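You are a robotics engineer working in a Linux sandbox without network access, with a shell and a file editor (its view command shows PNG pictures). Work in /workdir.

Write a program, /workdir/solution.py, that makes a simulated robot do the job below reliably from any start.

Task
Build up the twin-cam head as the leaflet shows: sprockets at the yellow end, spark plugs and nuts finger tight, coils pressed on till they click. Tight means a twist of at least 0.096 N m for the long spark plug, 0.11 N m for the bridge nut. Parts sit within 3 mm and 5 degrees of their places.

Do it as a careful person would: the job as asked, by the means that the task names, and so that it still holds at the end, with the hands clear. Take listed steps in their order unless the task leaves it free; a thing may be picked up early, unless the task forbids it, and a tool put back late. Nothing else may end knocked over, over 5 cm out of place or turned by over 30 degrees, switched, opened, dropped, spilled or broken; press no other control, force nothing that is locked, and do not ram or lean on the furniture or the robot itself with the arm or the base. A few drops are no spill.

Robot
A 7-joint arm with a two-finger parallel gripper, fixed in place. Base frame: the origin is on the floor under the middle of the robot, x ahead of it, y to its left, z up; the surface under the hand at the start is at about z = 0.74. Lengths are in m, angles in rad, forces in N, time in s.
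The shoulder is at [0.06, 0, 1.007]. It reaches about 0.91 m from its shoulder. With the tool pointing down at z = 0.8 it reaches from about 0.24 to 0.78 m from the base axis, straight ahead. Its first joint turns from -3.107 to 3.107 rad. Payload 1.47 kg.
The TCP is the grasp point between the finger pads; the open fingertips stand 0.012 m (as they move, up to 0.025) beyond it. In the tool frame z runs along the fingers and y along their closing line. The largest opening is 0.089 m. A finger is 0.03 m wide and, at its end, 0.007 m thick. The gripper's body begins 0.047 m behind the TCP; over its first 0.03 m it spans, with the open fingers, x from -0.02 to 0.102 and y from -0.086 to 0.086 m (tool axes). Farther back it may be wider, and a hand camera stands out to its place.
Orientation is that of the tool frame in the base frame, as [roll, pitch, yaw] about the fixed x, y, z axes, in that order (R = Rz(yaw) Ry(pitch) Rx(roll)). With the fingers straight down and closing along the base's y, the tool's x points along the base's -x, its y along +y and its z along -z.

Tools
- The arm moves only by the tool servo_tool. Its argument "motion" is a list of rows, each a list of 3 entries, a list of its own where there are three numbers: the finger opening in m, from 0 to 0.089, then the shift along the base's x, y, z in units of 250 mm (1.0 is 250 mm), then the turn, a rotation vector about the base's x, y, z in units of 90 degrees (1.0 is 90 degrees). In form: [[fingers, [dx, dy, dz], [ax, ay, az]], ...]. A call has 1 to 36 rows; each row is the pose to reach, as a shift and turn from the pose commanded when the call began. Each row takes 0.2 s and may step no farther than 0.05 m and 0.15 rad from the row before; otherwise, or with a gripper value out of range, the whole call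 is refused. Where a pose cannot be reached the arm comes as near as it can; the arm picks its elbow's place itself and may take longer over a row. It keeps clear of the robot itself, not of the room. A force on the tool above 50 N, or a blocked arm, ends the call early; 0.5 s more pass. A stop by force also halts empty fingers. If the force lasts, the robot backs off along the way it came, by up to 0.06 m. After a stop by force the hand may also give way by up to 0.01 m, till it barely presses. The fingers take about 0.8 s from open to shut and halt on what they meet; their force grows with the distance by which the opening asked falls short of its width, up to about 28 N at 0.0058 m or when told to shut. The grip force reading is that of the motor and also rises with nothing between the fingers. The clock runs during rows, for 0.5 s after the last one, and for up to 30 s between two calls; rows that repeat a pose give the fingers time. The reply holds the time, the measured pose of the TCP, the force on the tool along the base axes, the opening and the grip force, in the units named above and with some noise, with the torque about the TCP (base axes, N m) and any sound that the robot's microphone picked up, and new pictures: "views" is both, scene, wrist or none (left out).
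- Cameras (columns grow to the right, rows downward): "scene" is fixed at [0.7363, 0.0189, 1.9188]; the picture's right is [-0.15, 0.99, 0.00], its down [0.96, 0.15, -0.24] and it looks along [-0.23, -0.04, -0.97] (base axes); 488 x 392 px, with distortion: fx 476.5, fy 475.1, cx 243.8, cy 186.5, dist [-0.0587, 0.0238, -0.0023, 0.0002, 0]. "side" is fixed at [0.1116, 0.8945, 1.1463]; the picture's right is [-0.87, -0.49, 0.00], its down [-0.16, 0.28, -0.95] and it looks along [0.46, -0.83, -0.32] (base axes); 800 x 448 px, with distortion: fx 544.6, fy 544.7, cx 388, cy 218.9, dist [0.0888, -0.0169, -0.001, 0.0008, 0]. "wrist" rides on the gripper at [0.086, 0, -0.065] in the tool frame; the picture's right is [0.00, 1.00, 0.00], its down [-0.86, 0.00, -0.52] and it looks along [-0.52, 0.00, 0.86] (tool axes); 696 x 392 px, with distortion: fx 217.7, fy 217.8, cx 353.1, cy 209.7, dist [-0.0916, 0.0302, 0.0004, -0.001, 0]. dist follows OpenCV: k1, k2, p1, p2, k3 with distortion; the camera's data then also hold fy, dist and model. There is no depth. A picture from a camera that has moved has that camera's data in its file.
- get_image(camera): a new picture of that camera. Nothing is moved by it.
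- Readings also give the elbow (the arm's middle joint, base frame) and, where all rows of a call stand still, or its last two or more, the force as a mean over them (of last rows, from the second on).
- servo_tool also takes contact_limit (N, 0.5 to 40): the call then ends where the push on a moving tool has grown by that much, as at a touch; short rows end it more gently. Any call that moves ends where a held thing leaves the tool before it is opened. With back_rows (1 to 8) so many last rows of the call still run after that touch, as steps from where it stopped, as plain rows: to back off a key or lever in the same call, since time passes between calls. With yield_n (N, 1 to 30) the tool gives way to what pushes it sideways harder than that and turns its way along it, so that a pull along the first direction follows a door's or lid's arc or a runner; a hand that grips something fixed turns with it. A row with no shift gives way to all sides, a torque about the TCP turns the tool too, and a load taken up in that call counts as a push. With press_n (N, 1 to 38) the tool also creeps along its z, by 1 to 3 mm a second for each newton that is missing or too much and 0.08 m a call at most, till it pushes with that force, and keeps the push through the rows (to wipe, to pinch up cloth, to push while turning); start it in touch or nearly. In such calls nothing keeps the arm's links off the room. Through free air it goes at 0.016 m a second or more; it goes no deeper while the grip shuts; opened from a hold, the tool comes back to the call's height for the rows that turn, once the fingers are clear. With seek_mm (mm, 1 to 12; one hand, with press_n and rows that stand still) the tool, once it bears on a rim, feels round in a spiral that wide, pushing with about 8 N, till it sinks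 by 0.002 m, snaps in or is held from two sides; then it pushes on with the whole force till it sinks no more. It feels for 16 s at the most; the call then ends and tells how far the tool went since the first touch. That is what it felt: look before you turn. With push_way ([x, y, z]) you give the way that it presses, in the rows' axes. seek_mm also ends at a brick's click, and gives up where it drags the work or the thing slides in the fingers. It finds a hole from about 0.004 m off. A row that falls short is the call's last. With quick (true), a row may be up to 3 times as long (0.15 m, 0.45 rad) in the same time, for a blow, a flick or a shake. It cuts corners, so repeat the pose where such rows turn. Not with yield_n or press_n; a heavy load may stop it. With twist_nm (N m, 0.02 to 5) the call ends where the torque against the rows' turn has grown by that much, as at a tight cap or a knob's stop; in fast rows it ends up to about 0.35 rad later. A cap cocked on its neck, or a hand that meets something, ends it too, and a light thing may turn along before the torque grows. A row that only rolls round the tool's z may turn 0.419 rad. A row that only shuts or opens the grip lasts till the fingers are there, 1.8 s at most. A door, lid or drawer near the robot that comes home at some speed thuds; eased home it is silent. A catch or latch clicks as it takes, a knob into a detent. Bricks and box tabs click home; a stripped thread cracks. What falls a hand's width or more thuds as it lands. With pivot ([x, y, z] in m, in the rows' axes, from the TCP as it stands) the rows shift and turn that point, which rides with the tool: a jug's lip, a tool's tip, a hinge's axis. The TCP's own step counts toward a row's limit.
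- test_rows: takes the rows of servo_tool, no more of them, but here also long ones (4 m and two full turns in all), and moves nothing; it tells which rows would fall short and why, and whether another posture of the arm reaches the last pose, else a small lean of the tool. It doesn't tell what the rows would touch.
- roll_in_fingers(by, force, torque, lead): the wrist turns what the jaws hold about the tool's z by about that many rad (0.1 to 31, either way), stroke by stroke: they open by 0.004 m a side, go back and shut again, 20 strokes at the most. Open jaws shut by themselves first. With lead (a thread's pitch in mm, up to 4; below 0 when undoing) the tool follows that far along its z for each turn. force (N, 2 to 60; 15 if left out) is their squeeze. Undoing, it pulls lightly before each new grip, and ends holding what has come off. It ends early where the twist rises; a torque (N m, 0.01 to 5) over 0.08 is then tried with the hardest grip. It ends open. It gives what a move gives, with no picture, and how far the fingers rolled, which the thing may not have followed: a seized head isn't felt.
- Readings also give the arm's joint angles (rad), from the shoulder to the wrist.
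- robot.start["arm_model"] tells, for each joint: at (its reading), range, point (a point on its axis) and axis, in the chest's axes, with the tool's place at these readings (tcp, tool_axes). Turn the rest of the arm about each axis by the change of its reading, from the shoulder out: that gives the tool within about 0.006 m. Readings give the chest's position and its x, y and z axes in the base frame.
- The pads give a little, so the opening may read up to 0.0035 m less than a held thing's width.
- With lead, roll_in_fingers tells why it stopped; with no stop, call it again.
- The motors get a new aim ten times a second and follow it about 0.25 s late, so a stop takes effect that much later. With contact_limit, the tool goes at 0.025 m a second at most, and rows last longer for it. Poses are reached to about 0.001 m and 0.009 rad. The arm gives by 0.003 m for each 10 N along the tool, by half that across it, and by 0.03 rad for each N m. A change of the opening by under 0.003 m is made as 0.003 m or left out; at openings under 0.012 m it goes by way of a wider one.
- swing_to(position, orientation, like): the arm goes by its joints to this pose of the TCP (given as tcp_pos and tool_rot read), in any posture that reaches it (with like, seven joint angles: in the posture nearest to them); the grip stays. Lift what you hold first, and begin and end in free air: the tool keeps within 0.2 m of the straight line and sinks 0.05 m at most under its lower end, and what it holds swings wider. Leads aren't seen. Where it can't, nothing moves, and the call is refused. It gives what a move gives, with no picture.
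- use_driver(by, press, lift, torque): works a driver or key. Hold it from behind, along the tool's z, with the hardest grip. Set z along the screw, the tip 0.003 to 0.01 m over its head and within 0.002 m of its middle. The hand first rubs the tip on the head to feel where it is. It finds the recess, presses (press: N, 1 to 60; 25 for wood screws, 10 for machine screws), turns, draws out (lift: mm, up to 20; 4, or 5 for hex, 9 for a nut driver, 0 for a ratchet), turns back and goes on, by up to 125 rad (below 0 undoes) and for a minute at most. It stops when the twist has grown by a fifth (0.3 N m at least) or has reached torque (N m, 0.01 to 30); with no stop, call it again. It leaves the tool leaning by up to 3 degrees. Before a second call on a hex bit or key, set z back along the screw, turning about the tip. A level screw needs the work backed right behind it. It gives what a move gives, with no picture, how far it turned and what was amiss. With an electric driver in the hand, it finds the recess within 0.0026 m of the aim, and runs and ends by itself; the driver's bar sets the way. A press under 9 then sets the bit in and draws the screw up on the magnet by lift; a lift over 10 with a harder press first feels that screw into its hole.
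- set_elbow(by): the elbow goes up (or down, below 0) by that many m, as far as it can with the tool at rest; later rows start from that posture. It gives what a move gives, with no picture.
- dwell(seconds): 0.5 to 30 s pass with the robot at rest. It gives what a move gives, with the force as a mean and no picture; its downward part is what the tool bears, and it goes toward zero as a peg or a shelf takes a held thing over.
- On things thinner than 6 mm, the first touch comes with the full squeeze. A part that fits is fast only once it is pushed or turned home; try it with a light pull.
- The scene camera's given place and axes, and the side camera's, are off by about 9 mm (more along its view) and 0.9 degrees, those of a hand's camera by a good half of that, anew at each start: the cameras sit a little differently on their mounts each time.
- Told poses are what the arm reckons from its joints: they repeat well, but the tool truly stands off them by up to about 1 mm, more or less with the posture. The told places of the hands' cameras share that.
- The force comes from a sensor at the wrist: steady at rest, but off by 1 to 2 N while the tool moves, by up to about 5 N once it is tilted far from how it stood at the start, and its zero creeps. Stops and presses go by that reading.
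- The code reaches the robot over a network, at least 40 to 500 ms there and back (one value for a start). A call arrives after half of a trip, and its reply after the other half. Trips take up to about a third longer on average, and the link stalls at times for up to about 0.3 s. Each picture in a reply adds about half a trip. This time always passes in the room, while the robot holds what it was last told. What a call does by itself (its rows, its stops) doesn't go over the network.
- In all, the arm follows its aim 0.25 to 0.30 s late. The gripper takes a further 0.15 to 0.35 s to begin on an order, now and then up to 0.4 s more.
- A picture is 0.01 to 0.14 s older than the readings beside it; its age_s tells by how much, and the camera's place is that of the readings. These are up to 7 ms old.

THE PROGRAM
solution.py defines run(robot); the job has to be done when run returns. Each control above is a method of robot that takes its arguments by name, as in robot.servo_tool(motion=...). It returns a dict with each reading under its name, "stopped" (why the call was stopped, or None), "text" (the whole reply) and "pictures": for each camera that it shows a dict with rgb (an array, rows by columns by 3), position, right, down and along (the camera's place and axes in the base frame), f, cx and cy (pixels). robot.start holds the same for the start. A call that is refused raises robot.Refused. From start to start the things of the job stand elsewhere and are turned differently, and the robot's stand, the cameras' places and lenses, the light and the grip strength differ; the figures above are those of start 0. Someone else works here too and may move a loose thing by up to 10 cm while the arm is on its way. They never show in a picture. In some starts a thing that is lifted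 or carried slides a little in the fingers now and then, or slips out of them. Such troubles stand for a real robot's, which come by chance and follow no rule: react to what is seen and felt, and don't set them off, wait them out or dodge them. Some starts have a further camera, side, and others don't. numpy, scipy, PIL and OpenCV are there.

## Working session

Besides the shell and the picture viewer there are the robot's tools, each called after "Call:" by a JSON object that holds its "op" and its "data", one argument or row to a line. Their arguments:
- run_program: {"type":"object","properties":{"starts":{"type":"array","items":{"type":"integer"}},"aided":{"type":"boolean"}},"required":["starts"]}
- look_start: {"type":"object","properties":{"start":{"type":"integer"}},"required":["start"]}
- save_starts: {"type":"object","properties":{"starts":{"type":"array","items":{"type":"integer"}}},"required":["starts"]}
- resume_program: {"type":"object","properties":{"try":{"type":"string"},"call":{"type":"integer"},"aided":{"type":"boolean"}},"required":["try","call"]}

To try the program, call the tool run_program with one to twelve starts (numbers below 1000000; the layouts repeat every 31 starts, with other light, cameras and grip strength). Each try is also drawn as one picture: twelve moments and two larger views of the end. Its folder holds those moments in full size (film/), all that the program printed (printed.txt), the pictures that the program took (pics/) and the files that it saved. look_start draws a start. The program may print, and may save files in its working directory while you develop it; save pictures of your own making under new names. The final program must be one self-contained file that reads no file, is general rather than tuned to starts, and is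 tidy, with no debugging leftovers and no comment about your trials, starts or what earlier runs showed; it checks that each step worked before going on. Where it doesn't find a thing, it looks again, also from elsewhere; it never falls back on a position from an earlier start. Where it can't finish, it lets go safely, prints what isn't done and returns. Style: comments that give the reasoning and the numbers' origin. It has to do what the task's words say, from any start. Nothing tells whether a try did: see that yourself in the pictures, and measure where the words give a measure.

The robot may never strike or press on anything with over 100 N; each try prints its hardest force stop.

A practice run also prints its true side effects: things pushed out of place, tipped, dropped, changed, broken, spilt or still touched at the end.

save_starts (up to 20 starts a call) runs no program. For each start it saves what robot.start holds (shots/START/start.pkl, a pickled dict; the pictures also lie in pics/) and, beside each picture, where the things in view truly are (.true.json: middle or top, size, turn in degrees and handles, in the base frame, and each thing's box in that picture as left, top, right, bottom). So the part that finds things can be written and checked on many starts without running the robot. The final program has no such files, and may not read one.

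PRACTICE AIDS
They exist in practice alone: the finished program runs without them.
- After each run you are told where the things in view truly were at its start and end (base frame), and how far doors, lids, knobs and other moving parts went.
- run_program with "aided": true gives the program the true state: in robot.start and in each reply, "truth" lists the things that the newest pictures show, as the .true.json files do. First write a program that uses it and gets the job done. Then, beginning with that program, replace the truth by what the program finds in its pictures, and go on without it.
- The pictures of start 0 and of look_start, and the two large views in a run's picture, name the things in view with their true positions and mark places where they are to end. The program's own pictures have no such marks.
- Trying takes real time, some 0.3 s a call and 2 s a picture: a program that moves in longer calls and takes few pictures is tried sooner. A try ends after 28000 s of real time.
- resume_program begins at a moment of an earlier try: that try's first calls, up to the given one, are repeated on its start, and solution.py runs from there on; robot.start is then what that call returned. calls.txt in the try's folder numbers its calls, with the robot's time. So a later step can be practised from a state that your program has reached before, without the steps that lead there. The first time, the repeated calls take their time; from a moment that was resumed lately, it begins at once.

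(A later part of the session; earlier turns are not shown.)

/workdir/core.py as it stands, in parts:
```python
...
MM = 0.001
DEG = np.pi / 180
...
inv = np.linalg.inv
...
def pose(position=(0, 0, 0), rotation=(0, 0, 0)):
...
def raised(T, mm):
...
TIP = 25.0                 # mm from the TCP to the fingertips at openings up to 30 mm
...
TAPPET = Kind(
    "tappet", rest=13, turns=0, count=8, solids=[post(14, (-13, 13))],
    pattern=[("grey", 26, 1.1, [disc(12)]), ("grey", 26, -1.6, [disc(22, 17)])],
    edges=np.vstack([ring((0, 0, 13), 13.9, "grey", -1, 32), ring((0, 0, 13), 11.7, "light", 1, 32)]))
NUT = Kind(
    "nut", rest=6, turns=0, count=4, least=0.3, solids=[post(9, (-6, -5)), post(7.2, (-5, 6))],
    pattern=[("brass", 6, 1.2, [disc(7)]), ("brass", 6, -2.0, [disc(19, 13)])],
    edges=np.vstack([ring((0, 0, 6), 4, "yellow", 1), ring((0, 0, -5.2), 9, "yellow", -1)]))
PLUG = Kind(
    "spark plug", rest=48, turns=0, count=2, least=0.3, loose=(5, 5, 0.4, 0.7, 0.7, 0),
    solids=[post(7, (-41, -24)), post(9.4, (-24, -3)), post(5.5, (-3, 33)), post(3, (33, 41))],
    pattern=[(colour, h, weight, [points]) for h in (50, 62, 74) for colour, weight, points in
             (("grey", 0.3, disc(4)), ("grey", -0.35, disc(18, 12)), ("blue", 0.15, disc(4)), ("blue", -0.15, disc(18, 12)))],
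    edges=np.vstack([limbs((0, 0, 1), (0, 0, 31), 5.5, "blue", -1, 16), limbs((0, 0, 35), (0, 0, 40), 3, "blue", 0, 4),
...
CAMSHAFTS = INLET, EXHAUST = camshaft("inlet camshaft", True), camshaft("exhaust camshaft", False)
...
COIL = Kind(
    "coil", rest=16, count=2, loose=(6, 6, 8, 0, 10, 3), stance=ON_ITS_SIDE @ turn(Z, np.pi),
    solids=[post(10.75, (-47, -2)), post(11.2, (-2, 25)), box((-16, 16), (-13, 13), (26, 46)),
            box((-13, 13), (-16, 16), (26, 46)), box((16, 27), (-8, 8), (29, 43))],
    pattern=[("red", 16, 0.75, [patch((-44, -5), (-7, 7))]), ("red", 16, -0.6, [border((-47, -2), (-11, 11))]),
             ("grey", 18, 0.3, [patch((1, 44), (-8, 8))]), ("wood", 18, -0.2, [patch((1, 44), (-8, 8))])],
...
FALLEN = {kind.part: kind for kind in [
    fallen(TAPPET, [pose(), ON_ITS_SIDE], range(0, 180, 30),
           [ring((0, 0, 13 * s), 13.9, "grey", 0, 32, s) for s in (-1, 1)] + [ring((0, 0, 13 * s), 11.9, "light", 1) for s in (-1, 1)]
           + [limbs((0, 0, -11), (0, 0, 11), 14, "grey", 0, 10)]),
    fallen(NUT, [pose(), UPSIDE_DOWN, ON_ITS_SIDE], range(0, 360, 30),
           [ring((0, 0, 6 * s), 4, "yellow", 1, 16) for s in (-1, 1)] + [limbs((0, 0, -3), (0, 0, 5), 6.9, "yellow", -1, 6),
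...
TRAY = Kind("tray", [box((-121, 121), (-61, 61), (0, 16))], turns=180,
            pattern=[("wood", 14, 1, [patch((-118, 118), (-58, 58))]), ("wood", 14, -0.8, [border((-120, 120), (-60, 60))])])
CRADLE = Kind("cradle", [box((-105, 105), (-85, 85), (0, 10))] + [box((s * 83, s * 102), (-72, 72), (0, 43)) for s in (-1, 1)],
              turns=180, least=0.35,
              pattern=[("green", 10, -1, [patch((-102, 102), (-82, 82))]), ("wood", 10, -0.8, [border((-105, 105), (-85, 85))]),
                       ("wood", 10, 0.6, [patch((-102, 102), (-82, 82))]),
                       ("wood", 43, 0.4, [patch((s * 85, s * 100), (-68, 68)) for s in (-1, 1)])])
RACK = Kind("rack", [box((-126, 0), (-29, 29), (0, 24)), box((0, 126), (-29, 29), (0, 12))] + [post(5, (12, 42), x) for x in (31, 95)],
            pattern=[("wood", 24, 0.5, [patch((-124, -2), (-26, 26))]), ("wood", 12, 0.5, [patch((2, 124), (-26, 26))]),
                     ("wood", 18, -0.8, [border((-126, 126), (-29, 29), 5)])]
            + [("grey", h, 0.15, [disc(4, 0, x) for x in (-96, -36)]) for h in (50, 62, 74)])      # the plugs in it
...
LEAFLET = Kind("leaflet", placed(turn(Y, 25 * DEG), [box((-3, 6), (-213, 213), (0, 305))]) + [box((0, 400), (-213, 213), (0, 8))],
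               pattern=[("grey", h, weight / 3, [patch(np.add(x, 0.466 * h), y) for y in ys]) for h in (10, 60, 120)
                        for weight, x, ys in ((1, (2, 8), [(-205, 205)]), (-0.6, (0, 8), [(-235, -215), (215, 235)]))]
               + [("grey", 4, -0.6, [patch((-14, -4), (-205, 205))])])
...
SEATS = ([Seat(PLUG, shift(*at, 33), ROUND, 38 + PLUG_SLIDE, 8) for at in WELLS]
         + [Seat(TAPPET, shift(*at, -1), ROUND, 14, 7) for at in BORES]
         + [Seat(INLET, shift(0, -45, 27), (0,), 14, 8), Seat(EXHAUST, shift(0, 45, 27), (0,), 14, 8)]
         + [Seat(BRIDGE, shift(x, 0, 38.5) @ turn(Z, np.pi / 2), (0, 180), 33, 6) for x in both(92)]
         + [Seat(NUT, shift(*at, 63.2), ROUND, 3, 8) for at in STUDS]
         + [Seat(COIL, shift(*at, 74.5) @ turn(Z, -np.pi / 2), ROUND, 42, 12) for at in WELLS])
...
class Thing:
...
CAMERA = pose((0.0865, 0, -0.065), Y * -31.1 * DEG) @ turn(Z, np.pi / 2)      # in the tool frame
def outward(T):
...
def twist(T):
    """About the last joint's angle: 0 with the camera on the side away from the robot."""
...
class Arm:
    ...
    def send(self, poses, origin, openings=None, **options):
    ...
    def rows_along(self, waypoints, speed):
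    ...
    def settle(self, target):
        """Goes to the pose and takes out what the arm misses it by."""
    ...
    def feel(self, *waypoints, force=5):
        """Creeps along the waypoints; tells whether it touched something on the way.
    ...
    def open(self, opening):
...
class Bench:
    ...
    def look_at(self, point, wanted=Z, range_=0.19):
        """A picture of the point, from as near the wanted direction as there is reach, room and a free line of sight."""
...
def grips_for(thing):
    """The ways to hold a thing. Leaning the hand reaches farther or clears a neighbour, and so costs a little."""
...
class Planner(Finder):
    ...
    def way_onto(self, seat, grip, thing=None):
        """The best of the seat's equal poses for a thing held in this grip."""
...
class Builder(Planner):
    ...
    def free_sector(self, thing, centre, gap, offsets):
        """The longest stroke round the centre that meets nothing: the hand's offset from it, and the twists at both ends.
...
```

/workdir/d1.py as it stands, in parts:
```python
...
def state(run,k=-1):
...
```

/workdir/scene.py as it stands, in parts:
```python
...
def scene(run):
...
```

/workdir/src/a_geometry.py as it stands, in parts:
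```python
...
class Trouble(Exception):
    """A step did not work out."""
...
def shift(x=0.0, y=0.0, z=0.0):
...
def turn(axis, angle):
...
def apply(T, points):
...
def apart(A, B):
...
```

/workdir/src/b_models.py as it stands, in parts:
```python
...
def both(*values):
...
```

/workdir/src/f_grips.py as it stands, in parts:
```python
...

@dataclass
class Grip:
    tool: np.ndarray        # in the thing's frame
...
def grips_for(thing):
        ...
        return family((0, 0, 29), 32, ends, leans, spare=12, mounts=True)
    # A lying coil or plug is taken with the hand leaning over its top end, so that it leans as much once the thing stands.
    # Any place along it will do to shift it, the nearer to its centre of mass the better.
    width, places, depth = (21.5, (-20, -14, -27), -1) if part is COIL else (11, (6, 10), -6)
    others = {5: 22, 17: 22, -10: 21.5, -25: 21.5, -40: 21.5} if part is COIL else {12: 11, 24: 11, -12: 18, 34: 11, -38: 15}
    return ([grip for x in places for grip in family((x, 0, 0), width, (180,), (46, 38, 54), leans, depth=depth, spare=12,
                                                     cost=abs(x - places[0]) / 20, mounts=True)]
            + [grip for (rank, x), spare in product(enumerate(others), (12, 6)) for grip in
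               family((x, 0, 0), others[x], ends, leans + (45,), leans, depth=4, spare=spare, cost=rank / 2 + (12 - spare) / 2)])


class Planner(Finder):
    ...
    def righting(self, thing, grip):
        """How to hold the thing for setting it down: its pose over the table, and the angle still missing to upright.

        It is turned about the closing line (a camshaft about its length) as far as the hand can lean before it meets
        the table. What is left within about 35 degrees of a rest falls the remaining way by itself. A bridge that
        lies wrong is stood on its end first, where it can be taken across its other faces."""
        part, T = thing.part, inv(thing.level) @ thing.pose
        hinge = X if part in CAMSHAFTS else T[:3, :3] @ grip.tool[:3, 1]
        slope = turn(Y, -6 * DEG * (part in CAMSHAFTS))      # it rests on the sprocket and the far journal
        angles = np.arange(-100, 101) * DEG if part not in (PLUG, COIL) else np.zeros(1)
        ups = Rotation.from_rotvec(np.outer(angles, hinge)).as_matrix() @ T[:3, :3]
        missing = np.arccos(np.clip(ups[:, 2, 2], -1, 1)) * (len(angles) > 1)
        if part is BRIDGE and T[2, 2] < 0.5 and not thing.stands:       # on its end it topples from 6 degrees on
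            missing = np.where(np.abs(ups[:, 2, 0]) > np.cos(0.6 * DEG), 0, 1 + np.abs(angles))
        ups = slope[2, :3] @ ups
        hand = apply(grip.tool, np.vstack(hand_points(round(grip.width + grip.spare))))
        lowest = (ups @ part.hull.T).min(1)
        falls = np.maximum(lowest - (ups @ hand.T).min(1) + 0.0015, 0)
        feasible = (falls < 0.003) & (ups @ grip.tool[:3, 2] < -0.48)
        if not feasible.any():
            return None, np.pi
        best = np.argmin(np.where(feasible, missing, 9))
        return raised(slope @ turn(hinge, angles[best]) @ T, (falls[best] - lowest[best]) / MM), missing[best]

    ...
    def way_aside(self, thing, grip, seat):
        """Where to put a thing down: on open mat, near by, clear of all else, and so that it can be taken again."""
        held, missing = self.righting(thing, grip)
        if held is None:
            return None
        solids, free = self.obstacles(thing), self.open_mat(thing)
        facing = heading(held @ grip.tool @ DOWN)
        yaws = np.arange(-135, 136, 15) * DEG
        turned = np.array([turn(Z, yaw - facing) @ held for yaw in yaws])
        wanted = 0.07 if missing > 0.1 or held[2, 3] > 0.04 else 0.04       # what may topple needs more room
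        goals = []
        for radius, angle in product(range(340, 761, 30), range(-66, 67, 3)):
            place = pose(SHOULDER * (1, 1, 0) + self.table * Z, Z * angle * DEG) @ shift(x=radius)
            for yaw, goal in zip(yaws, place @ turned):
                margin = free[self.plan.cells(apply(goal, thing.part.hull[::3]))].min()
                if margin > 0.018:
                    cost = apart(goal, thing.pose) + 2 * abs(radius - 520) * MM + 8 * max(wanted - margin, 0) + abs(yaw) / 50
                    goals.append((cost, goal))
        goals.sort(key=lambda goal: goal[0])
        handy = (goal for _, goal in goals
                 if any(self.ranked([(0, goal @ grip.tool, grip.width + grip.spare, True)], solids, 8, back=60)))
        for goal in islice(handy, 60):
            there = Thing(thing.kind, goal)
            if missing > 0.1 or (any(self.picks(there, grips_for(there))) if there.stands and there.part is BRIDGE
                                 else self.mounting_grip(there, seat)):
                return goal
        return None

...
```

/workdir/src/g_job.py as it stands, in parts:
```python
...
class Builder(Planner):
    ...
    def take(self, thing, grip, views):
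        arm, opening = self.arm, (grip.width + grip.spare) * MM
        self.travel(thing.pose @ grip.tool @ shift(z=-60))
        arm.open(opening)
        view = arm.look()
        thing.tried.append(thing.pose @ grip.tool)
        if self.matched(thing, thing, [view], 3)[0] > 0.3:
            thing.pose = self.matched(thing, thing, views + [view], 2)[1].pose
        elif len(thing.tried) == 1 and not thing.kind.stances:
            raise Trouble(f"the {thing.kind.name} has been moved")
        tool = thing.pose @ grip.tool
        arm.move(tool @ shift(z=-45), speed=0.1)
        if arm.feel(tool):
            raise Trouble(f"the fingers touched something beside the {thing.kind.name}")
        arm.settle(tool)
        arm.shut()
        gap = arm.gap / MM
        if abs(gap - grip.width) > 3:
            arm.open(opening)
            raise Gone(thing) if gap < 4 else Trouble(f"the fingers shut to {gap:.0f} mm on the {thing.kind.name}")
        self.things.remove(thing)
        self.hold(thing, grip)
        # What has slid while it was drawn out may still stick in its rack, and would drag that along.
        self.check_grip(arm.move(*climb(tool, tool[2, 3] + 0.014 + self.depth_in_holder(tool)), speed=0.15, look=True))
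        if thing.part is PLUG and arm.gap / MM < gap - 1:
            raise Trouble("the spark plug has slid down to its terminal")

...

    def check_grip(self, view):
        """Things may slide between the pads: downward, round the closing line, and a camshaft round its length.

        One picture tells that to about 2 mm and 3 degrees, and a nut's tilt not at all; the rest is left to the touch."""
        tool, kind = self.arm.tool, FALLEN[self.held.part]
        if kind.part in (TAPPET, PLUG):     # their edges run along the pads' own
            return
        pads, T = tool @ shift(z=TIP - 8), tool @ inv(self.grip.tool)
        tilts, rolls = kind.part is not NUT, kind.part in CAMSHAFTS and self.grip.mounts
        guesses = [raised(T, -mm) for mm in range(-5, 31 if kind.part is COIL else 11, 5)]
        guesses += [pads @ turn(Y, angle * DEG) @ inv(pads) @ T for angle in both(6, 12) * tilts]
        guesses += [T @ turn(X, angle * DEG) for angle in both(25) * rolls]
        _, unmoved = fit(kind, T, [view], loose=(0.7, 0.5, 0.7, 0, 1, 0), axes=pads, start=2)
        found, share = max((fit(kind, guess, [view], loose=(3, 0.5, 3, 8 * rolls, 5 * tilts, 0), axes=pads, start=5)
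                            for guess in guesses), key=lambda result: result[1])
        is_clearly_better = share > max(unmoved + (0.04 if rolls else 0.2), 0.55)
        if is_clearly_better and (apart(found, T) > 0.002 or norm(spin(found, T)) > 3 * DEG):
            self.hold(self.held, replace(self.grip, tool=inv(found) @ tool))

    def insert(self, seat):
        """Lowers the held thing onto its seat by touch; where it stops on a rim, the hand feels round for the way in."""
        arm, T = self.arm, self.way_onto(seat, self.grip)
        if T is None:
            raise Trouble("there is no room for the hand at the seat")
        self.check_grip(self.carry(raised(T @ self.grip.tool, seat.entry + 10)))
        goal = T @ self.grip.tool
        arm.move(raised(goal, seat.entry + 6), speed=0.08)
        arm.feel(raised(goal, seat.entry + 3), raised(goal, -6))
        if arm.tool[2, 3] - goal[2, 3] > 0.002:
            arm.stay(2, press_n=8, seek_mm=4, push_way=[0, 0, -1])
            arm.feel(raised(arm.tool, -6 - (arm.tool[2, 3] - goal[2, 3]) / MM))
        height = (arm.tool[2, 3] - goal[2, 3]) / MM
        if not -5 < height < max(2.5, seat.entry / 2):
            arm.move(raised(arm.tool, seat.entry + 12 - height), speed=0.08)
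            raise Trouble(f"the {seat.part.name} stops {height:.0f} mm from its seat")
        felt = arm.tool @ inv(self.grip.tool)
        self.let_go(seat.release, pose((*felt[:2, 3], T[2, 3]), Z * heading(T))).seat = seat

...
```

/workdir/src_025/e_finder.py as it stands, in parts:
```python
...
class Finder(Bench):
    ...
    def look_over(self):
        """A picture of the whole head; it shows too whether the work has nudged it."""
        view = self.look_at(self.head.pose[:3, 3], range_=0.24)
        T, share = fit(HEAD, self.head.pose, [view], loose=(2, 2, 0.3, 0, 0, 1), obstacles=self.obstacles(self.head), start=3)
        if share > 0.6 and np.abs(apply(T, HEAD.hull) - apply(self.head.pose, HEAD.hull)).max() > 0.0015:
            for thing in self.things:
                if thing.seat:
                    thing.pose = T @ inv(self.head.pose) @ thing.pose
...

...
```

View /workdir/v/a.png

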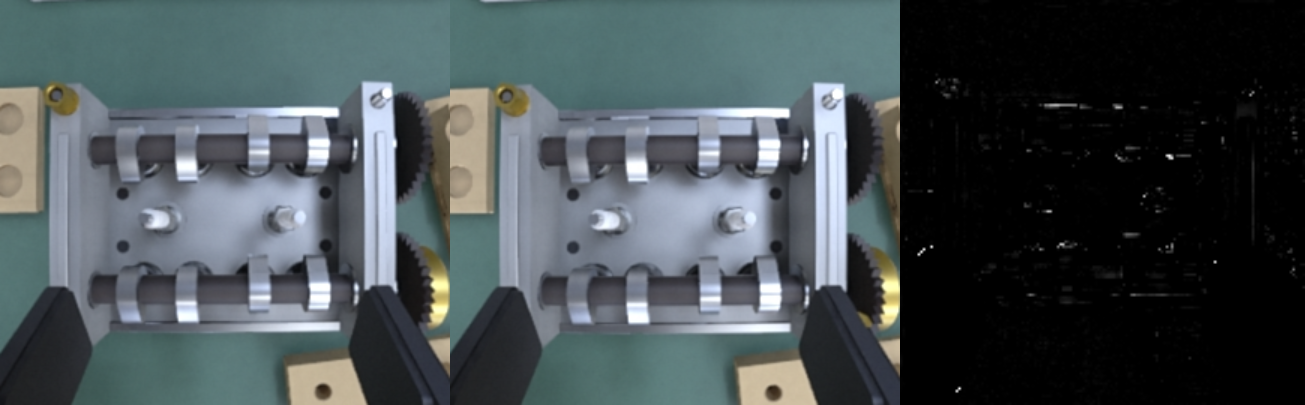

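```bash
cd /workdir; cat > d18.py <<'E'
from scene import *
for run in ('026_start42','026_start18','026_start35'):
    b=scene(run); b.things=[t for t in b.things if t.kind in(LEAFLET,TRAY,CRADLE,RACK)]+[Thing(s.part,b.head.pose@s.pose,s) for s in SEATS[:14]]
    g=grips_for(Thing(NUT,pose()))[0]
    for s in SEATS[14:18]:
        T=b.way_onto(s,g); tool=T@g.tool
        f=lambda *a:(lambda o,l,h:(o,round(l/DEG),round(h/DEG)))(*b.free_sector(None,*a))
        print(run,SEATS.index(s),round(twist(tool)/DEG),'top shut',f(tool,14,(0,)),'top open',f(tool,22,(0,)),'end',f(raised(tool,-7.5),20,(0,)),f(raised(tool,-7.5),20,(0,4,-4)))
E
python3 d18.py; grep -n "^ROUND" core.py
```

```text
026_start42 14 -2 top shut (0, -152, 152) top open (0, -152, 152) end (0, -152, 152) (0, -152, 152)
026_start42 15 -5 top shut (0, -152, 152) top open (0, -152, 152) end (0, -152, 152) (0, -152, 152)
026_start42 16 47 top shut (0, -152, 152) top open (0, -152, 152) end (0, 28, 92) (-4, 16, 104)
026_start42 17 -70 top shut (0, -152, 152) top open (0, -152, 152) end (0, -116, -52) (4, -128, -36)
026_start18 14 -1 top shut (0, -152, 152) top open (0, -152, 152) end (0, -152, 152) (0, -152, 152)
026_start18 15 7 top shut (0, -152, 152) top open (0, -152, 152) end (0, -152, 152) (0, -152, 152)
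026_start18 16 11 top shut (0, -152, 152) top open (0, -152, 152) end (0, -8, 56) (-4, -20, 72)
026_start18 17 66 top shut (0, -152, 152) top open (0, -152, 152) end (0, 36, 100) (-4, 20, 112)
026_start35 14 1 top shut (0, -152, 152) top open (0, -152, 152) end (0, -152, 152) (0, -152, 152)
026_start35 15 -2 top shut (0, -152, 152) top open (0, -152, 152) end (0, -152, 152) (0, -152, 152)
026_start35 16 55 top shut (0, -152, 152) top open (0, -152, 152) end (0, 36, 100) (-4, 24, 116)
026_start35 17 -64 top shut (0, -152, 152) top open (0, -152, 152) end (0, -108, -44) (4, -124, -32)
361:ROUND = range(0, 360, 15)
```

```bash
cd /workdir; for a in "025_start17 17" "024_start15 16" "026_start35 17"; do set -- $a; f=runs/$1/log.txt; n=$(grep -n ">> fill $2" $f | cut -d: -f1); tail -n +$n $f | grep "stroke\|insert" | head -8 | cut -c1-100| sed 's/T \[[^]]*\]//'; done
```

```text
   insert  [ 0.639  -0.1425  0.9075] gap 0.0213 F [0.4, 0.7, 1.3]   ['mean force
   stroke 1569 [0.6428, -0.1408, 0.9069] F [-0.5, 1.8, 1.1]  g 0.0133 q7 -0.7
   stroke 1573 [0.6427, -0.1408, 0.9068] F [0.0, 1.4, 1.0]  g 0.0133 q7 -0.735
   stroke 1577 [0.6427, -0.1407, 0.9065] F [0.6, 0.8, 1.1]  g 0.0129 q7 -0.747
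   stroke 1580 [0.6426, -0.1408, 0.9069] F [0.2, 0.8, 1.1]  g 0.0129 q7 -0.737
   stroke 1584 [0.6429, -0.1407, 0.9066] F [0.7, 0.4, 1.0]  g 0.0133 q7 -0.73
   stroke 1587 [0.6429, -0.1406, 0.9061] F [0.8, 1.3, 1.2]  g 0.0129 q7 -0.747
   stroke 1591 [0.6429, -0.1405, 0.9061] F [1.2, 0.3, 1.2]  g 0.0129 q7 -0.738
   insert  [ 0.4511 -0.0928  0.9075] gap 0.0223 F [-0.9, -0.5, -0.1]   ['mean f
   stroke 1527 [0.4534, -0.0902, 0.9075] F [-4.0, -2.3, 0.9]  g 0.0133 q7 2.211
   stroke 1531 [0.453, -0.0905, 0.9076] F [-3.0, -3.0, 0.8]  g 0.0128 q7 2.21
   stroke 1536 [0.4536, -0.0899, 0.9071] F [-3.6, -1.3, 0.8]  g 0.0128 q7 2.215
   stroke 1541 [0.4535, -0.0905, 0.9068] F [-3.7, -2.2, 0.1]  g 0.0133 q7 2.206
   stroke 1546 [0.4536, -0.09, 0.9057] F [-3.3, -2.3, -0.3]  g 0.0128 q7 2.204
   stroke 1551 [0.4534, -0.0903, 0.9057] F [-3.5, -0.4, 0.5]  g 0.0128 q7 2.199
   stroke 1556 [0.4539, -0.0898, 0.9053] F [-2.6, -0.3, -0.2]  g 0.0128 q7 2.199
   insert  [ 0.6877 -0.0422  0.9099] gap 0.0227 F [-0.2, 0.1, 0.0]   ['mean for
   stroke 1574 [0.6927, -0.0402, 0.9085] F [0.1, -0.2, -0.2]  g 0.0133 q7 -0.
   stroke 1577 [0.6922, -0.0405, 0.9084] F [-0.7, -0.5, 0.0]  g 0.0133 q7 -0.60
   stroke 1581 [0.6924, -0.0403, 0.9075] F [0.2, 0.4, -0.1]  g 0.0133 q7 -0.592
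   stroke 1584 [0.6923, -0.0404, 0.9074] F [0.7, 0.8, -0.3]  g 0.0133 q7 -0.5
   stroke 1588 [0.6924, -0.0403, 0.9071] F [0.8, 0.7, -0.2]  g 0.0133 q7 -0.6
   stroke 1591 [0.6926, -0.0402, 0.9071] F [1.0, 0.3, 0.2]  g 0.0133 q7 -0.599
   stroke 1595 [0.6924, -0.0403, 0.9074] F [0.1, 0.3, 0.2]  g 0.013 q7 -0.6
```

```bash
cd /workdir; f=runs/026_start42/log.txt; sed -n '111,290p' $f | grep ">> take\|put_down\|shut\|stop feel" | sed 's/stopped in row.*//; s/ x\[[^]]*\]//; s/ T \[.*//' | cut -c1-130 | head -36; cat > d18.py <<'E'
from d1 import *
b,L,V=state('026_start42',0)
ids=[i for i,v in enumerate(L['views']) if v['who']=='take' and 340<v['time']<400]
for i in ids: print([(t['centre'],t['tilt']) for t in L['views'][i]['truth'] if 'plug' in t['name']])
cv2.imwrite('v/a.png',np.hstack([V[i].pic['rgb'][...,::-1] for i in ids[:2]]))
E
python3 d18.py
```

```text
>> take F_PLUG [0.3647 0.0162 0.7479] z[-0.99 -0.11 -0.08] hand[ 0.08  0.01 -1.  ] twist -3 mounts False 293
   shut  [0.3508 0.0141 0.7688] gap 0.0106 F [-0.1, -0.1, -0.1]
>> put_down [ 0.408 -0.386  0.75 ] z[-0.95  0.31  0.  ] 311
  stop feel 320 [0.3966, -0.383, 0.7711] F [0.1, 0.5, 0.6] g 0.0106 
>> take F_PLUG [ 0.4077 -0.3877  0.7483] z[-0.95  0.31 -0.08] hand[ 0.07 -0.02 -1.  ] twist -31 mounts False 347
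  stop feel 359 [0.396, -0.3796, 0.7693] F [0.2, 0.5, 0.7] g 0.0224 
>> take F_PLUG [ 0.4074 -0.3875  0.7485] z[-0.95  0.31 -0.07] hand[ 0.07 -0.02 -1.  ] twist 149 mounts False 379
  stop feel 398 [0.3956, -0.3797, 0.7691] F [0.3, 0.3, 0.8] g 0.0231 
>> take F_PLUG [ 0.4076 -0.3876  0.7481] z[-0.95  0.3  -0.08] hand[ 0.07 -0.02 -1.  ] twist -30 mounts False 424
   shut  [ 0.4172 -0.391   0.7693] gap 0.0191 F [0.0, 0.4, -0.3]
>> put_down [ 0.408 -0.386  0.75 ] z[-0.95  0.31  0.  ] 442
  stop feel 446 [0.4192, -0.3901, 0.7701] F [-0.1, 0.5, 0.6] g 0.0191 
>> take F_PLUG [ 0.4074 -0.3867  0.7481] z[-0.95  0.3  -0.07] hand[ 0.07 -0.02 -1.  ] twist -32 mounts False 478
  stop feel 489 [0.3923, -0.3862, 0.7689] F [-0.1, 0.4, 0.4] g 0.0228 
>> take F_PLUG [ 0.4074 -0.3869  0.748 ] z[-0.95  0.3  -0.07] hand[ 0.07 -0.02 -1.  ] twist 149 mounts False 515
  stop feel 533 [0.395, -0.3802, 0.7686] F [0.3, 0.5, -0.3] g 0.0224 
>> take F_PLUG [ 0.4071 -0.3867  0.7487] z[-0.95  0.3  -0.07] hand[ 0.07 -0.02 -1.  ] twist -32 mounts False 557
  stop feel 569 [0.3838, -0.3747, 0.7695] F [0.1, 0.7, 0.3] g 0.0231 
>> take F_PLUG [ 0.4073 -0.3868  0.7485] z[-0.95  0.3  -0.08] hand[ 0.08 -0.02 -1.  ] twist -29 mounts False 595
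   shut  [ 0.4429 -0.3956  0.7719] gap 0.0135 F [0.3, -0.1, -0.4]
>> put_down [ 0.408 -0.386  0.75 ] z[-1.    0.05  0.  ] 612
  stop feel 618 [0.4464, -0.389, 0.7706] F [0.2, -0.1, 0.3] g 0.0135 
>> take F_PLUG [ 0.407  -0.3866  0.7483] z[-1.    0.06 -0.07] hand[ 0.67 -0.04 -0.74] twist -38 mounts True 639
   shut  [ 0.3847 -0.3883  0.7722] gap 0.0106 F [-1.9, -1.0, -2.6]
  stop feel 676 [0.5294, -0.065, 0.8743] F [-1.0, -1.0, 1.3] g 0.0106 
>> take TAPPET [0.4028 0.0803 0.7537] z[0. 0. 1.] hand[ 0.  0. -1.] twist -152 mounts True 754
   shut  [0.403  0.0808 0.7819] gap 0.0281 F [0.2, -0.2, 0.3]
  stop feel 791 [0.4753, 0.0215, 0.8479] F [-0.1, 0.0, 0.7] g 0.0281 
>> take TAPPET [0.6487 0.105  0.7538] z[0. 0. 1.] hand[-0. -0. -1.] twist 25 mounts True 810
[([0.409, -0.387, 0.748], 95), ([0.52, 0.04, 0.848], 0)]
[([0.409, -0.387, 0.748], 95), ([0.52, 0.04, 0.848], 0)]
```

View /workdir/v/a.png

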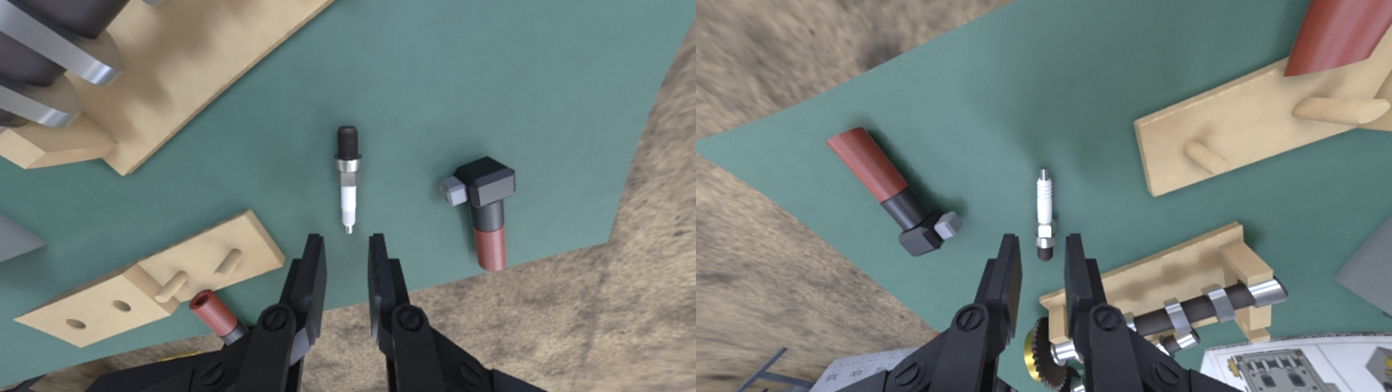

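```bash
cd /workdir; python3 - <<'E'
def sub(p,old,new):
    s=open(p).read(); assert s.count(old)==1,(p,old); open(p,'w').write(s.replace(old,new))
g='src/f_grips.py'
sub(g,'''        slope = turn(Y, -6 * DEG * (part in CAMSHAFTS))      # it rests on the sprocket and the far journal
''','''        slope = turn(Y, -SLOPES.get(part, 0) * DEG * (not thing.stands))
''')
sub(g,'''@dataclass
class Grip:''','''SLOPES = {INLET: 6, EXHAUST: 6, COIL: 3, PLUG: -4.5}       # degrees, lying on the table: one end is thicker


@dataclass
class Grip:''')
sub(g,'''                    goals.append((cost, goal))
''','''                    is_old_place = any(apart(goal, T) < 0.05 for T in thing.tried + [thing.pose])
                    goals.append((cost + 0.2 * is_old_place, goal))
''')
sub(g,"leans + (45,), leans, depth=4, spare=spare, cost=rank","leans + (45,), leans, depth=2, spare=spare, cost=rank")
j='src/g_job.py'
sub(j,'''        if arm.feel(tool):
            raise Trouble(f"the fingers touched something beside the {thing.kind.name}")
        arm.settle(tool)
''','''        if arm.feel(tool):
            if apply(inv(arm.tool), tool[:3, 3])[2] > 0.0015:
                raise Trouble(f"the fingers touched something beside the {thing.kind.name}")
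            grip = replace(grip, tool=grip.tool @ shift(z=-2))      # they only brushed what it lies on
            tool = thing.pose @ grip.tool
        arm.settle(tool)
''')
s=open(j).read()
old=s[s.index("    def check_grip"):s.index("        guesses += [T @ turn(X")]
sub(j,old,'''    def check_grip(self, view):
        """Things may slide between the pads: downward, round the closing line, and a camshaft round its length.

        One picture tells that to about 2 mm and 3 degrees, unless the fingers hide too much; the rest is left to the touch."""
        tool, kind = self.arm.tool, FALLEN[self.held.part]
        if kind.part in (PLUG, TAPPET, NUT):
            return
        pads, T = tool @ shift(z=TIP - 8), tool @ inv(self.grip.tool)
        rolls = kind.part in CAMSHAFTS and self.grip.mounts
        guesses = [raised(T, -mm) for mm in range(-5, 31 if kind.part is COIL else 11, 5)]
        guesses += [pads @ turn(Y, angle * DEG) @ inv(pads) @ T for angle in both(6, 12)]
''')
sub(j,"8 * rolls, 5 * tilts, 0)","8 * rolls, 5, 0)")
sub(j,"        if arm.tool[2, 3] - goal[2, 3] > 0.002:","        if arm.tool[2, 3] - goal[2, 3] > min(2, seat.entry / 2) * MM:")
sub(j,'''        felt = arm.tool @ inv(self.grip.tool)
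''','''        if seat.part is NUT:        # it sits loosely on the stud's tip till its thread has caught
            self.held.rolled = np.clip(2.6 - twist(arm.tool), 0.2, 2)
            arm.send(arm.rows_along([arm.tool @ turn(Z, self.held.rolled)], 0.1)[1:], arm.tool, press_n=3)
        felt = arm.tool @ inv(self.grip.tool)
''')
f='src/e_finder.py'
sub(f,'''        """A picture of the whole head; it shows too whether the work has nudged it."""
        view = self.look_at(self.head.pose[:3, 3], range_=0.24)
''','''        """A picture of the whole head, aimed short so that the fingers hide none of it. It also shows if the work nudged it."""
        view = self.look_at(self.head.pose[:3, 3] - 0.045 * outward(self.head.pose), range_=0.24)
''')
E
./build.sh; cat > d18.py <<'E'
from scene import *
import glob,os
for run in sorted(os.path.basename(p) for p in glob.glob('runs/02[3-6]*')):
    b=scene(run); b.things=[t for t in b.things if t.kind in(LEAFLET,TRAY,CRADLE,RACK)]+[Thing(s.part,b.head.pose@s.pose,s) for s in SEATS[:14]]
    out=[]; b.travel=lambda T:out.append(T); b.arm.open=lambda x:0; b.arm.look=lambda:0
    b.look_at(b.head.pose[:3,3]-.045*outward(b.head.pose),range_=.24); C=out[0]@CAMERA
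    q=apply(inv(C),np.array([(b.head.pose@s.pose)[:3,3] for s in SEATS[14:18]]))
    print(np.round(b.head.pose[:2,3],2),np.round(C[:3,2],2),np.int32(q[:,:2]/q[:,2:]*210+(353,205)).tolist())
E
python3 d18.py | sort | uniq -w 13
```

```text
[ 0.47 -0.1 ] [-0. -0. -1.] [[349, 305], [195, 252], [420, 99], [266, 46]]
[ 0.47 -0.3 ] [-0.24  0.   -0.97] [[319, 289], [213, 154], [493, 175], [424, 17]]
[ 0.52 -0.  ] [-0.  0. -1.] [[243, 232], [243, 70], [462, 232], [462, 70]]
[ 0.52 -0.1 ] [-0.  0. -1.] [[263, 254], [228, 95], [477, 207], [442, 48]]
[ 0.57 -0.  ] [-0.  0. -1.] [[243, 232], [243, 70], [462, 232], [462, 70]]
[ 0.57 -0.05] [ 0.  0. -1.] [[252, 243], [236, 81], [469, 221], [453, 59]]
[ 0.57 -0.1 ] [ 0.  0. -1.] [[261, 252], [230, 92], [475, 210], [444, 50]]
[ 0.57 -0.2 ] [-0.24  0.   -0.97] [[288, 277], [211, 120], [484, 207], [451, 34]]
[0.52 0.  ] [-0. -0. -1.] [[243, 232], [243, 70], [462, 232], [462, 70]]
[0.52 0.05] [-0. -0. -1.] [[235, 220], [253, 59], [452, 244], [470, 82]]
[0.62 0.05] [ 0.  0. -1.] [[236, 222], [251, 60], [454, 242], [469, 80]]
```

```bash
cd /workdir; timeout 500 python3 mock.py 017_start1 2>&1 | tail -2; du -sh runs; df -h /workdir | tail -1
```

```text
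The head is built up.
sim 1473 real 53
4.2G	runs
/dev/vda        252G  5.7G   76G   7% /
```

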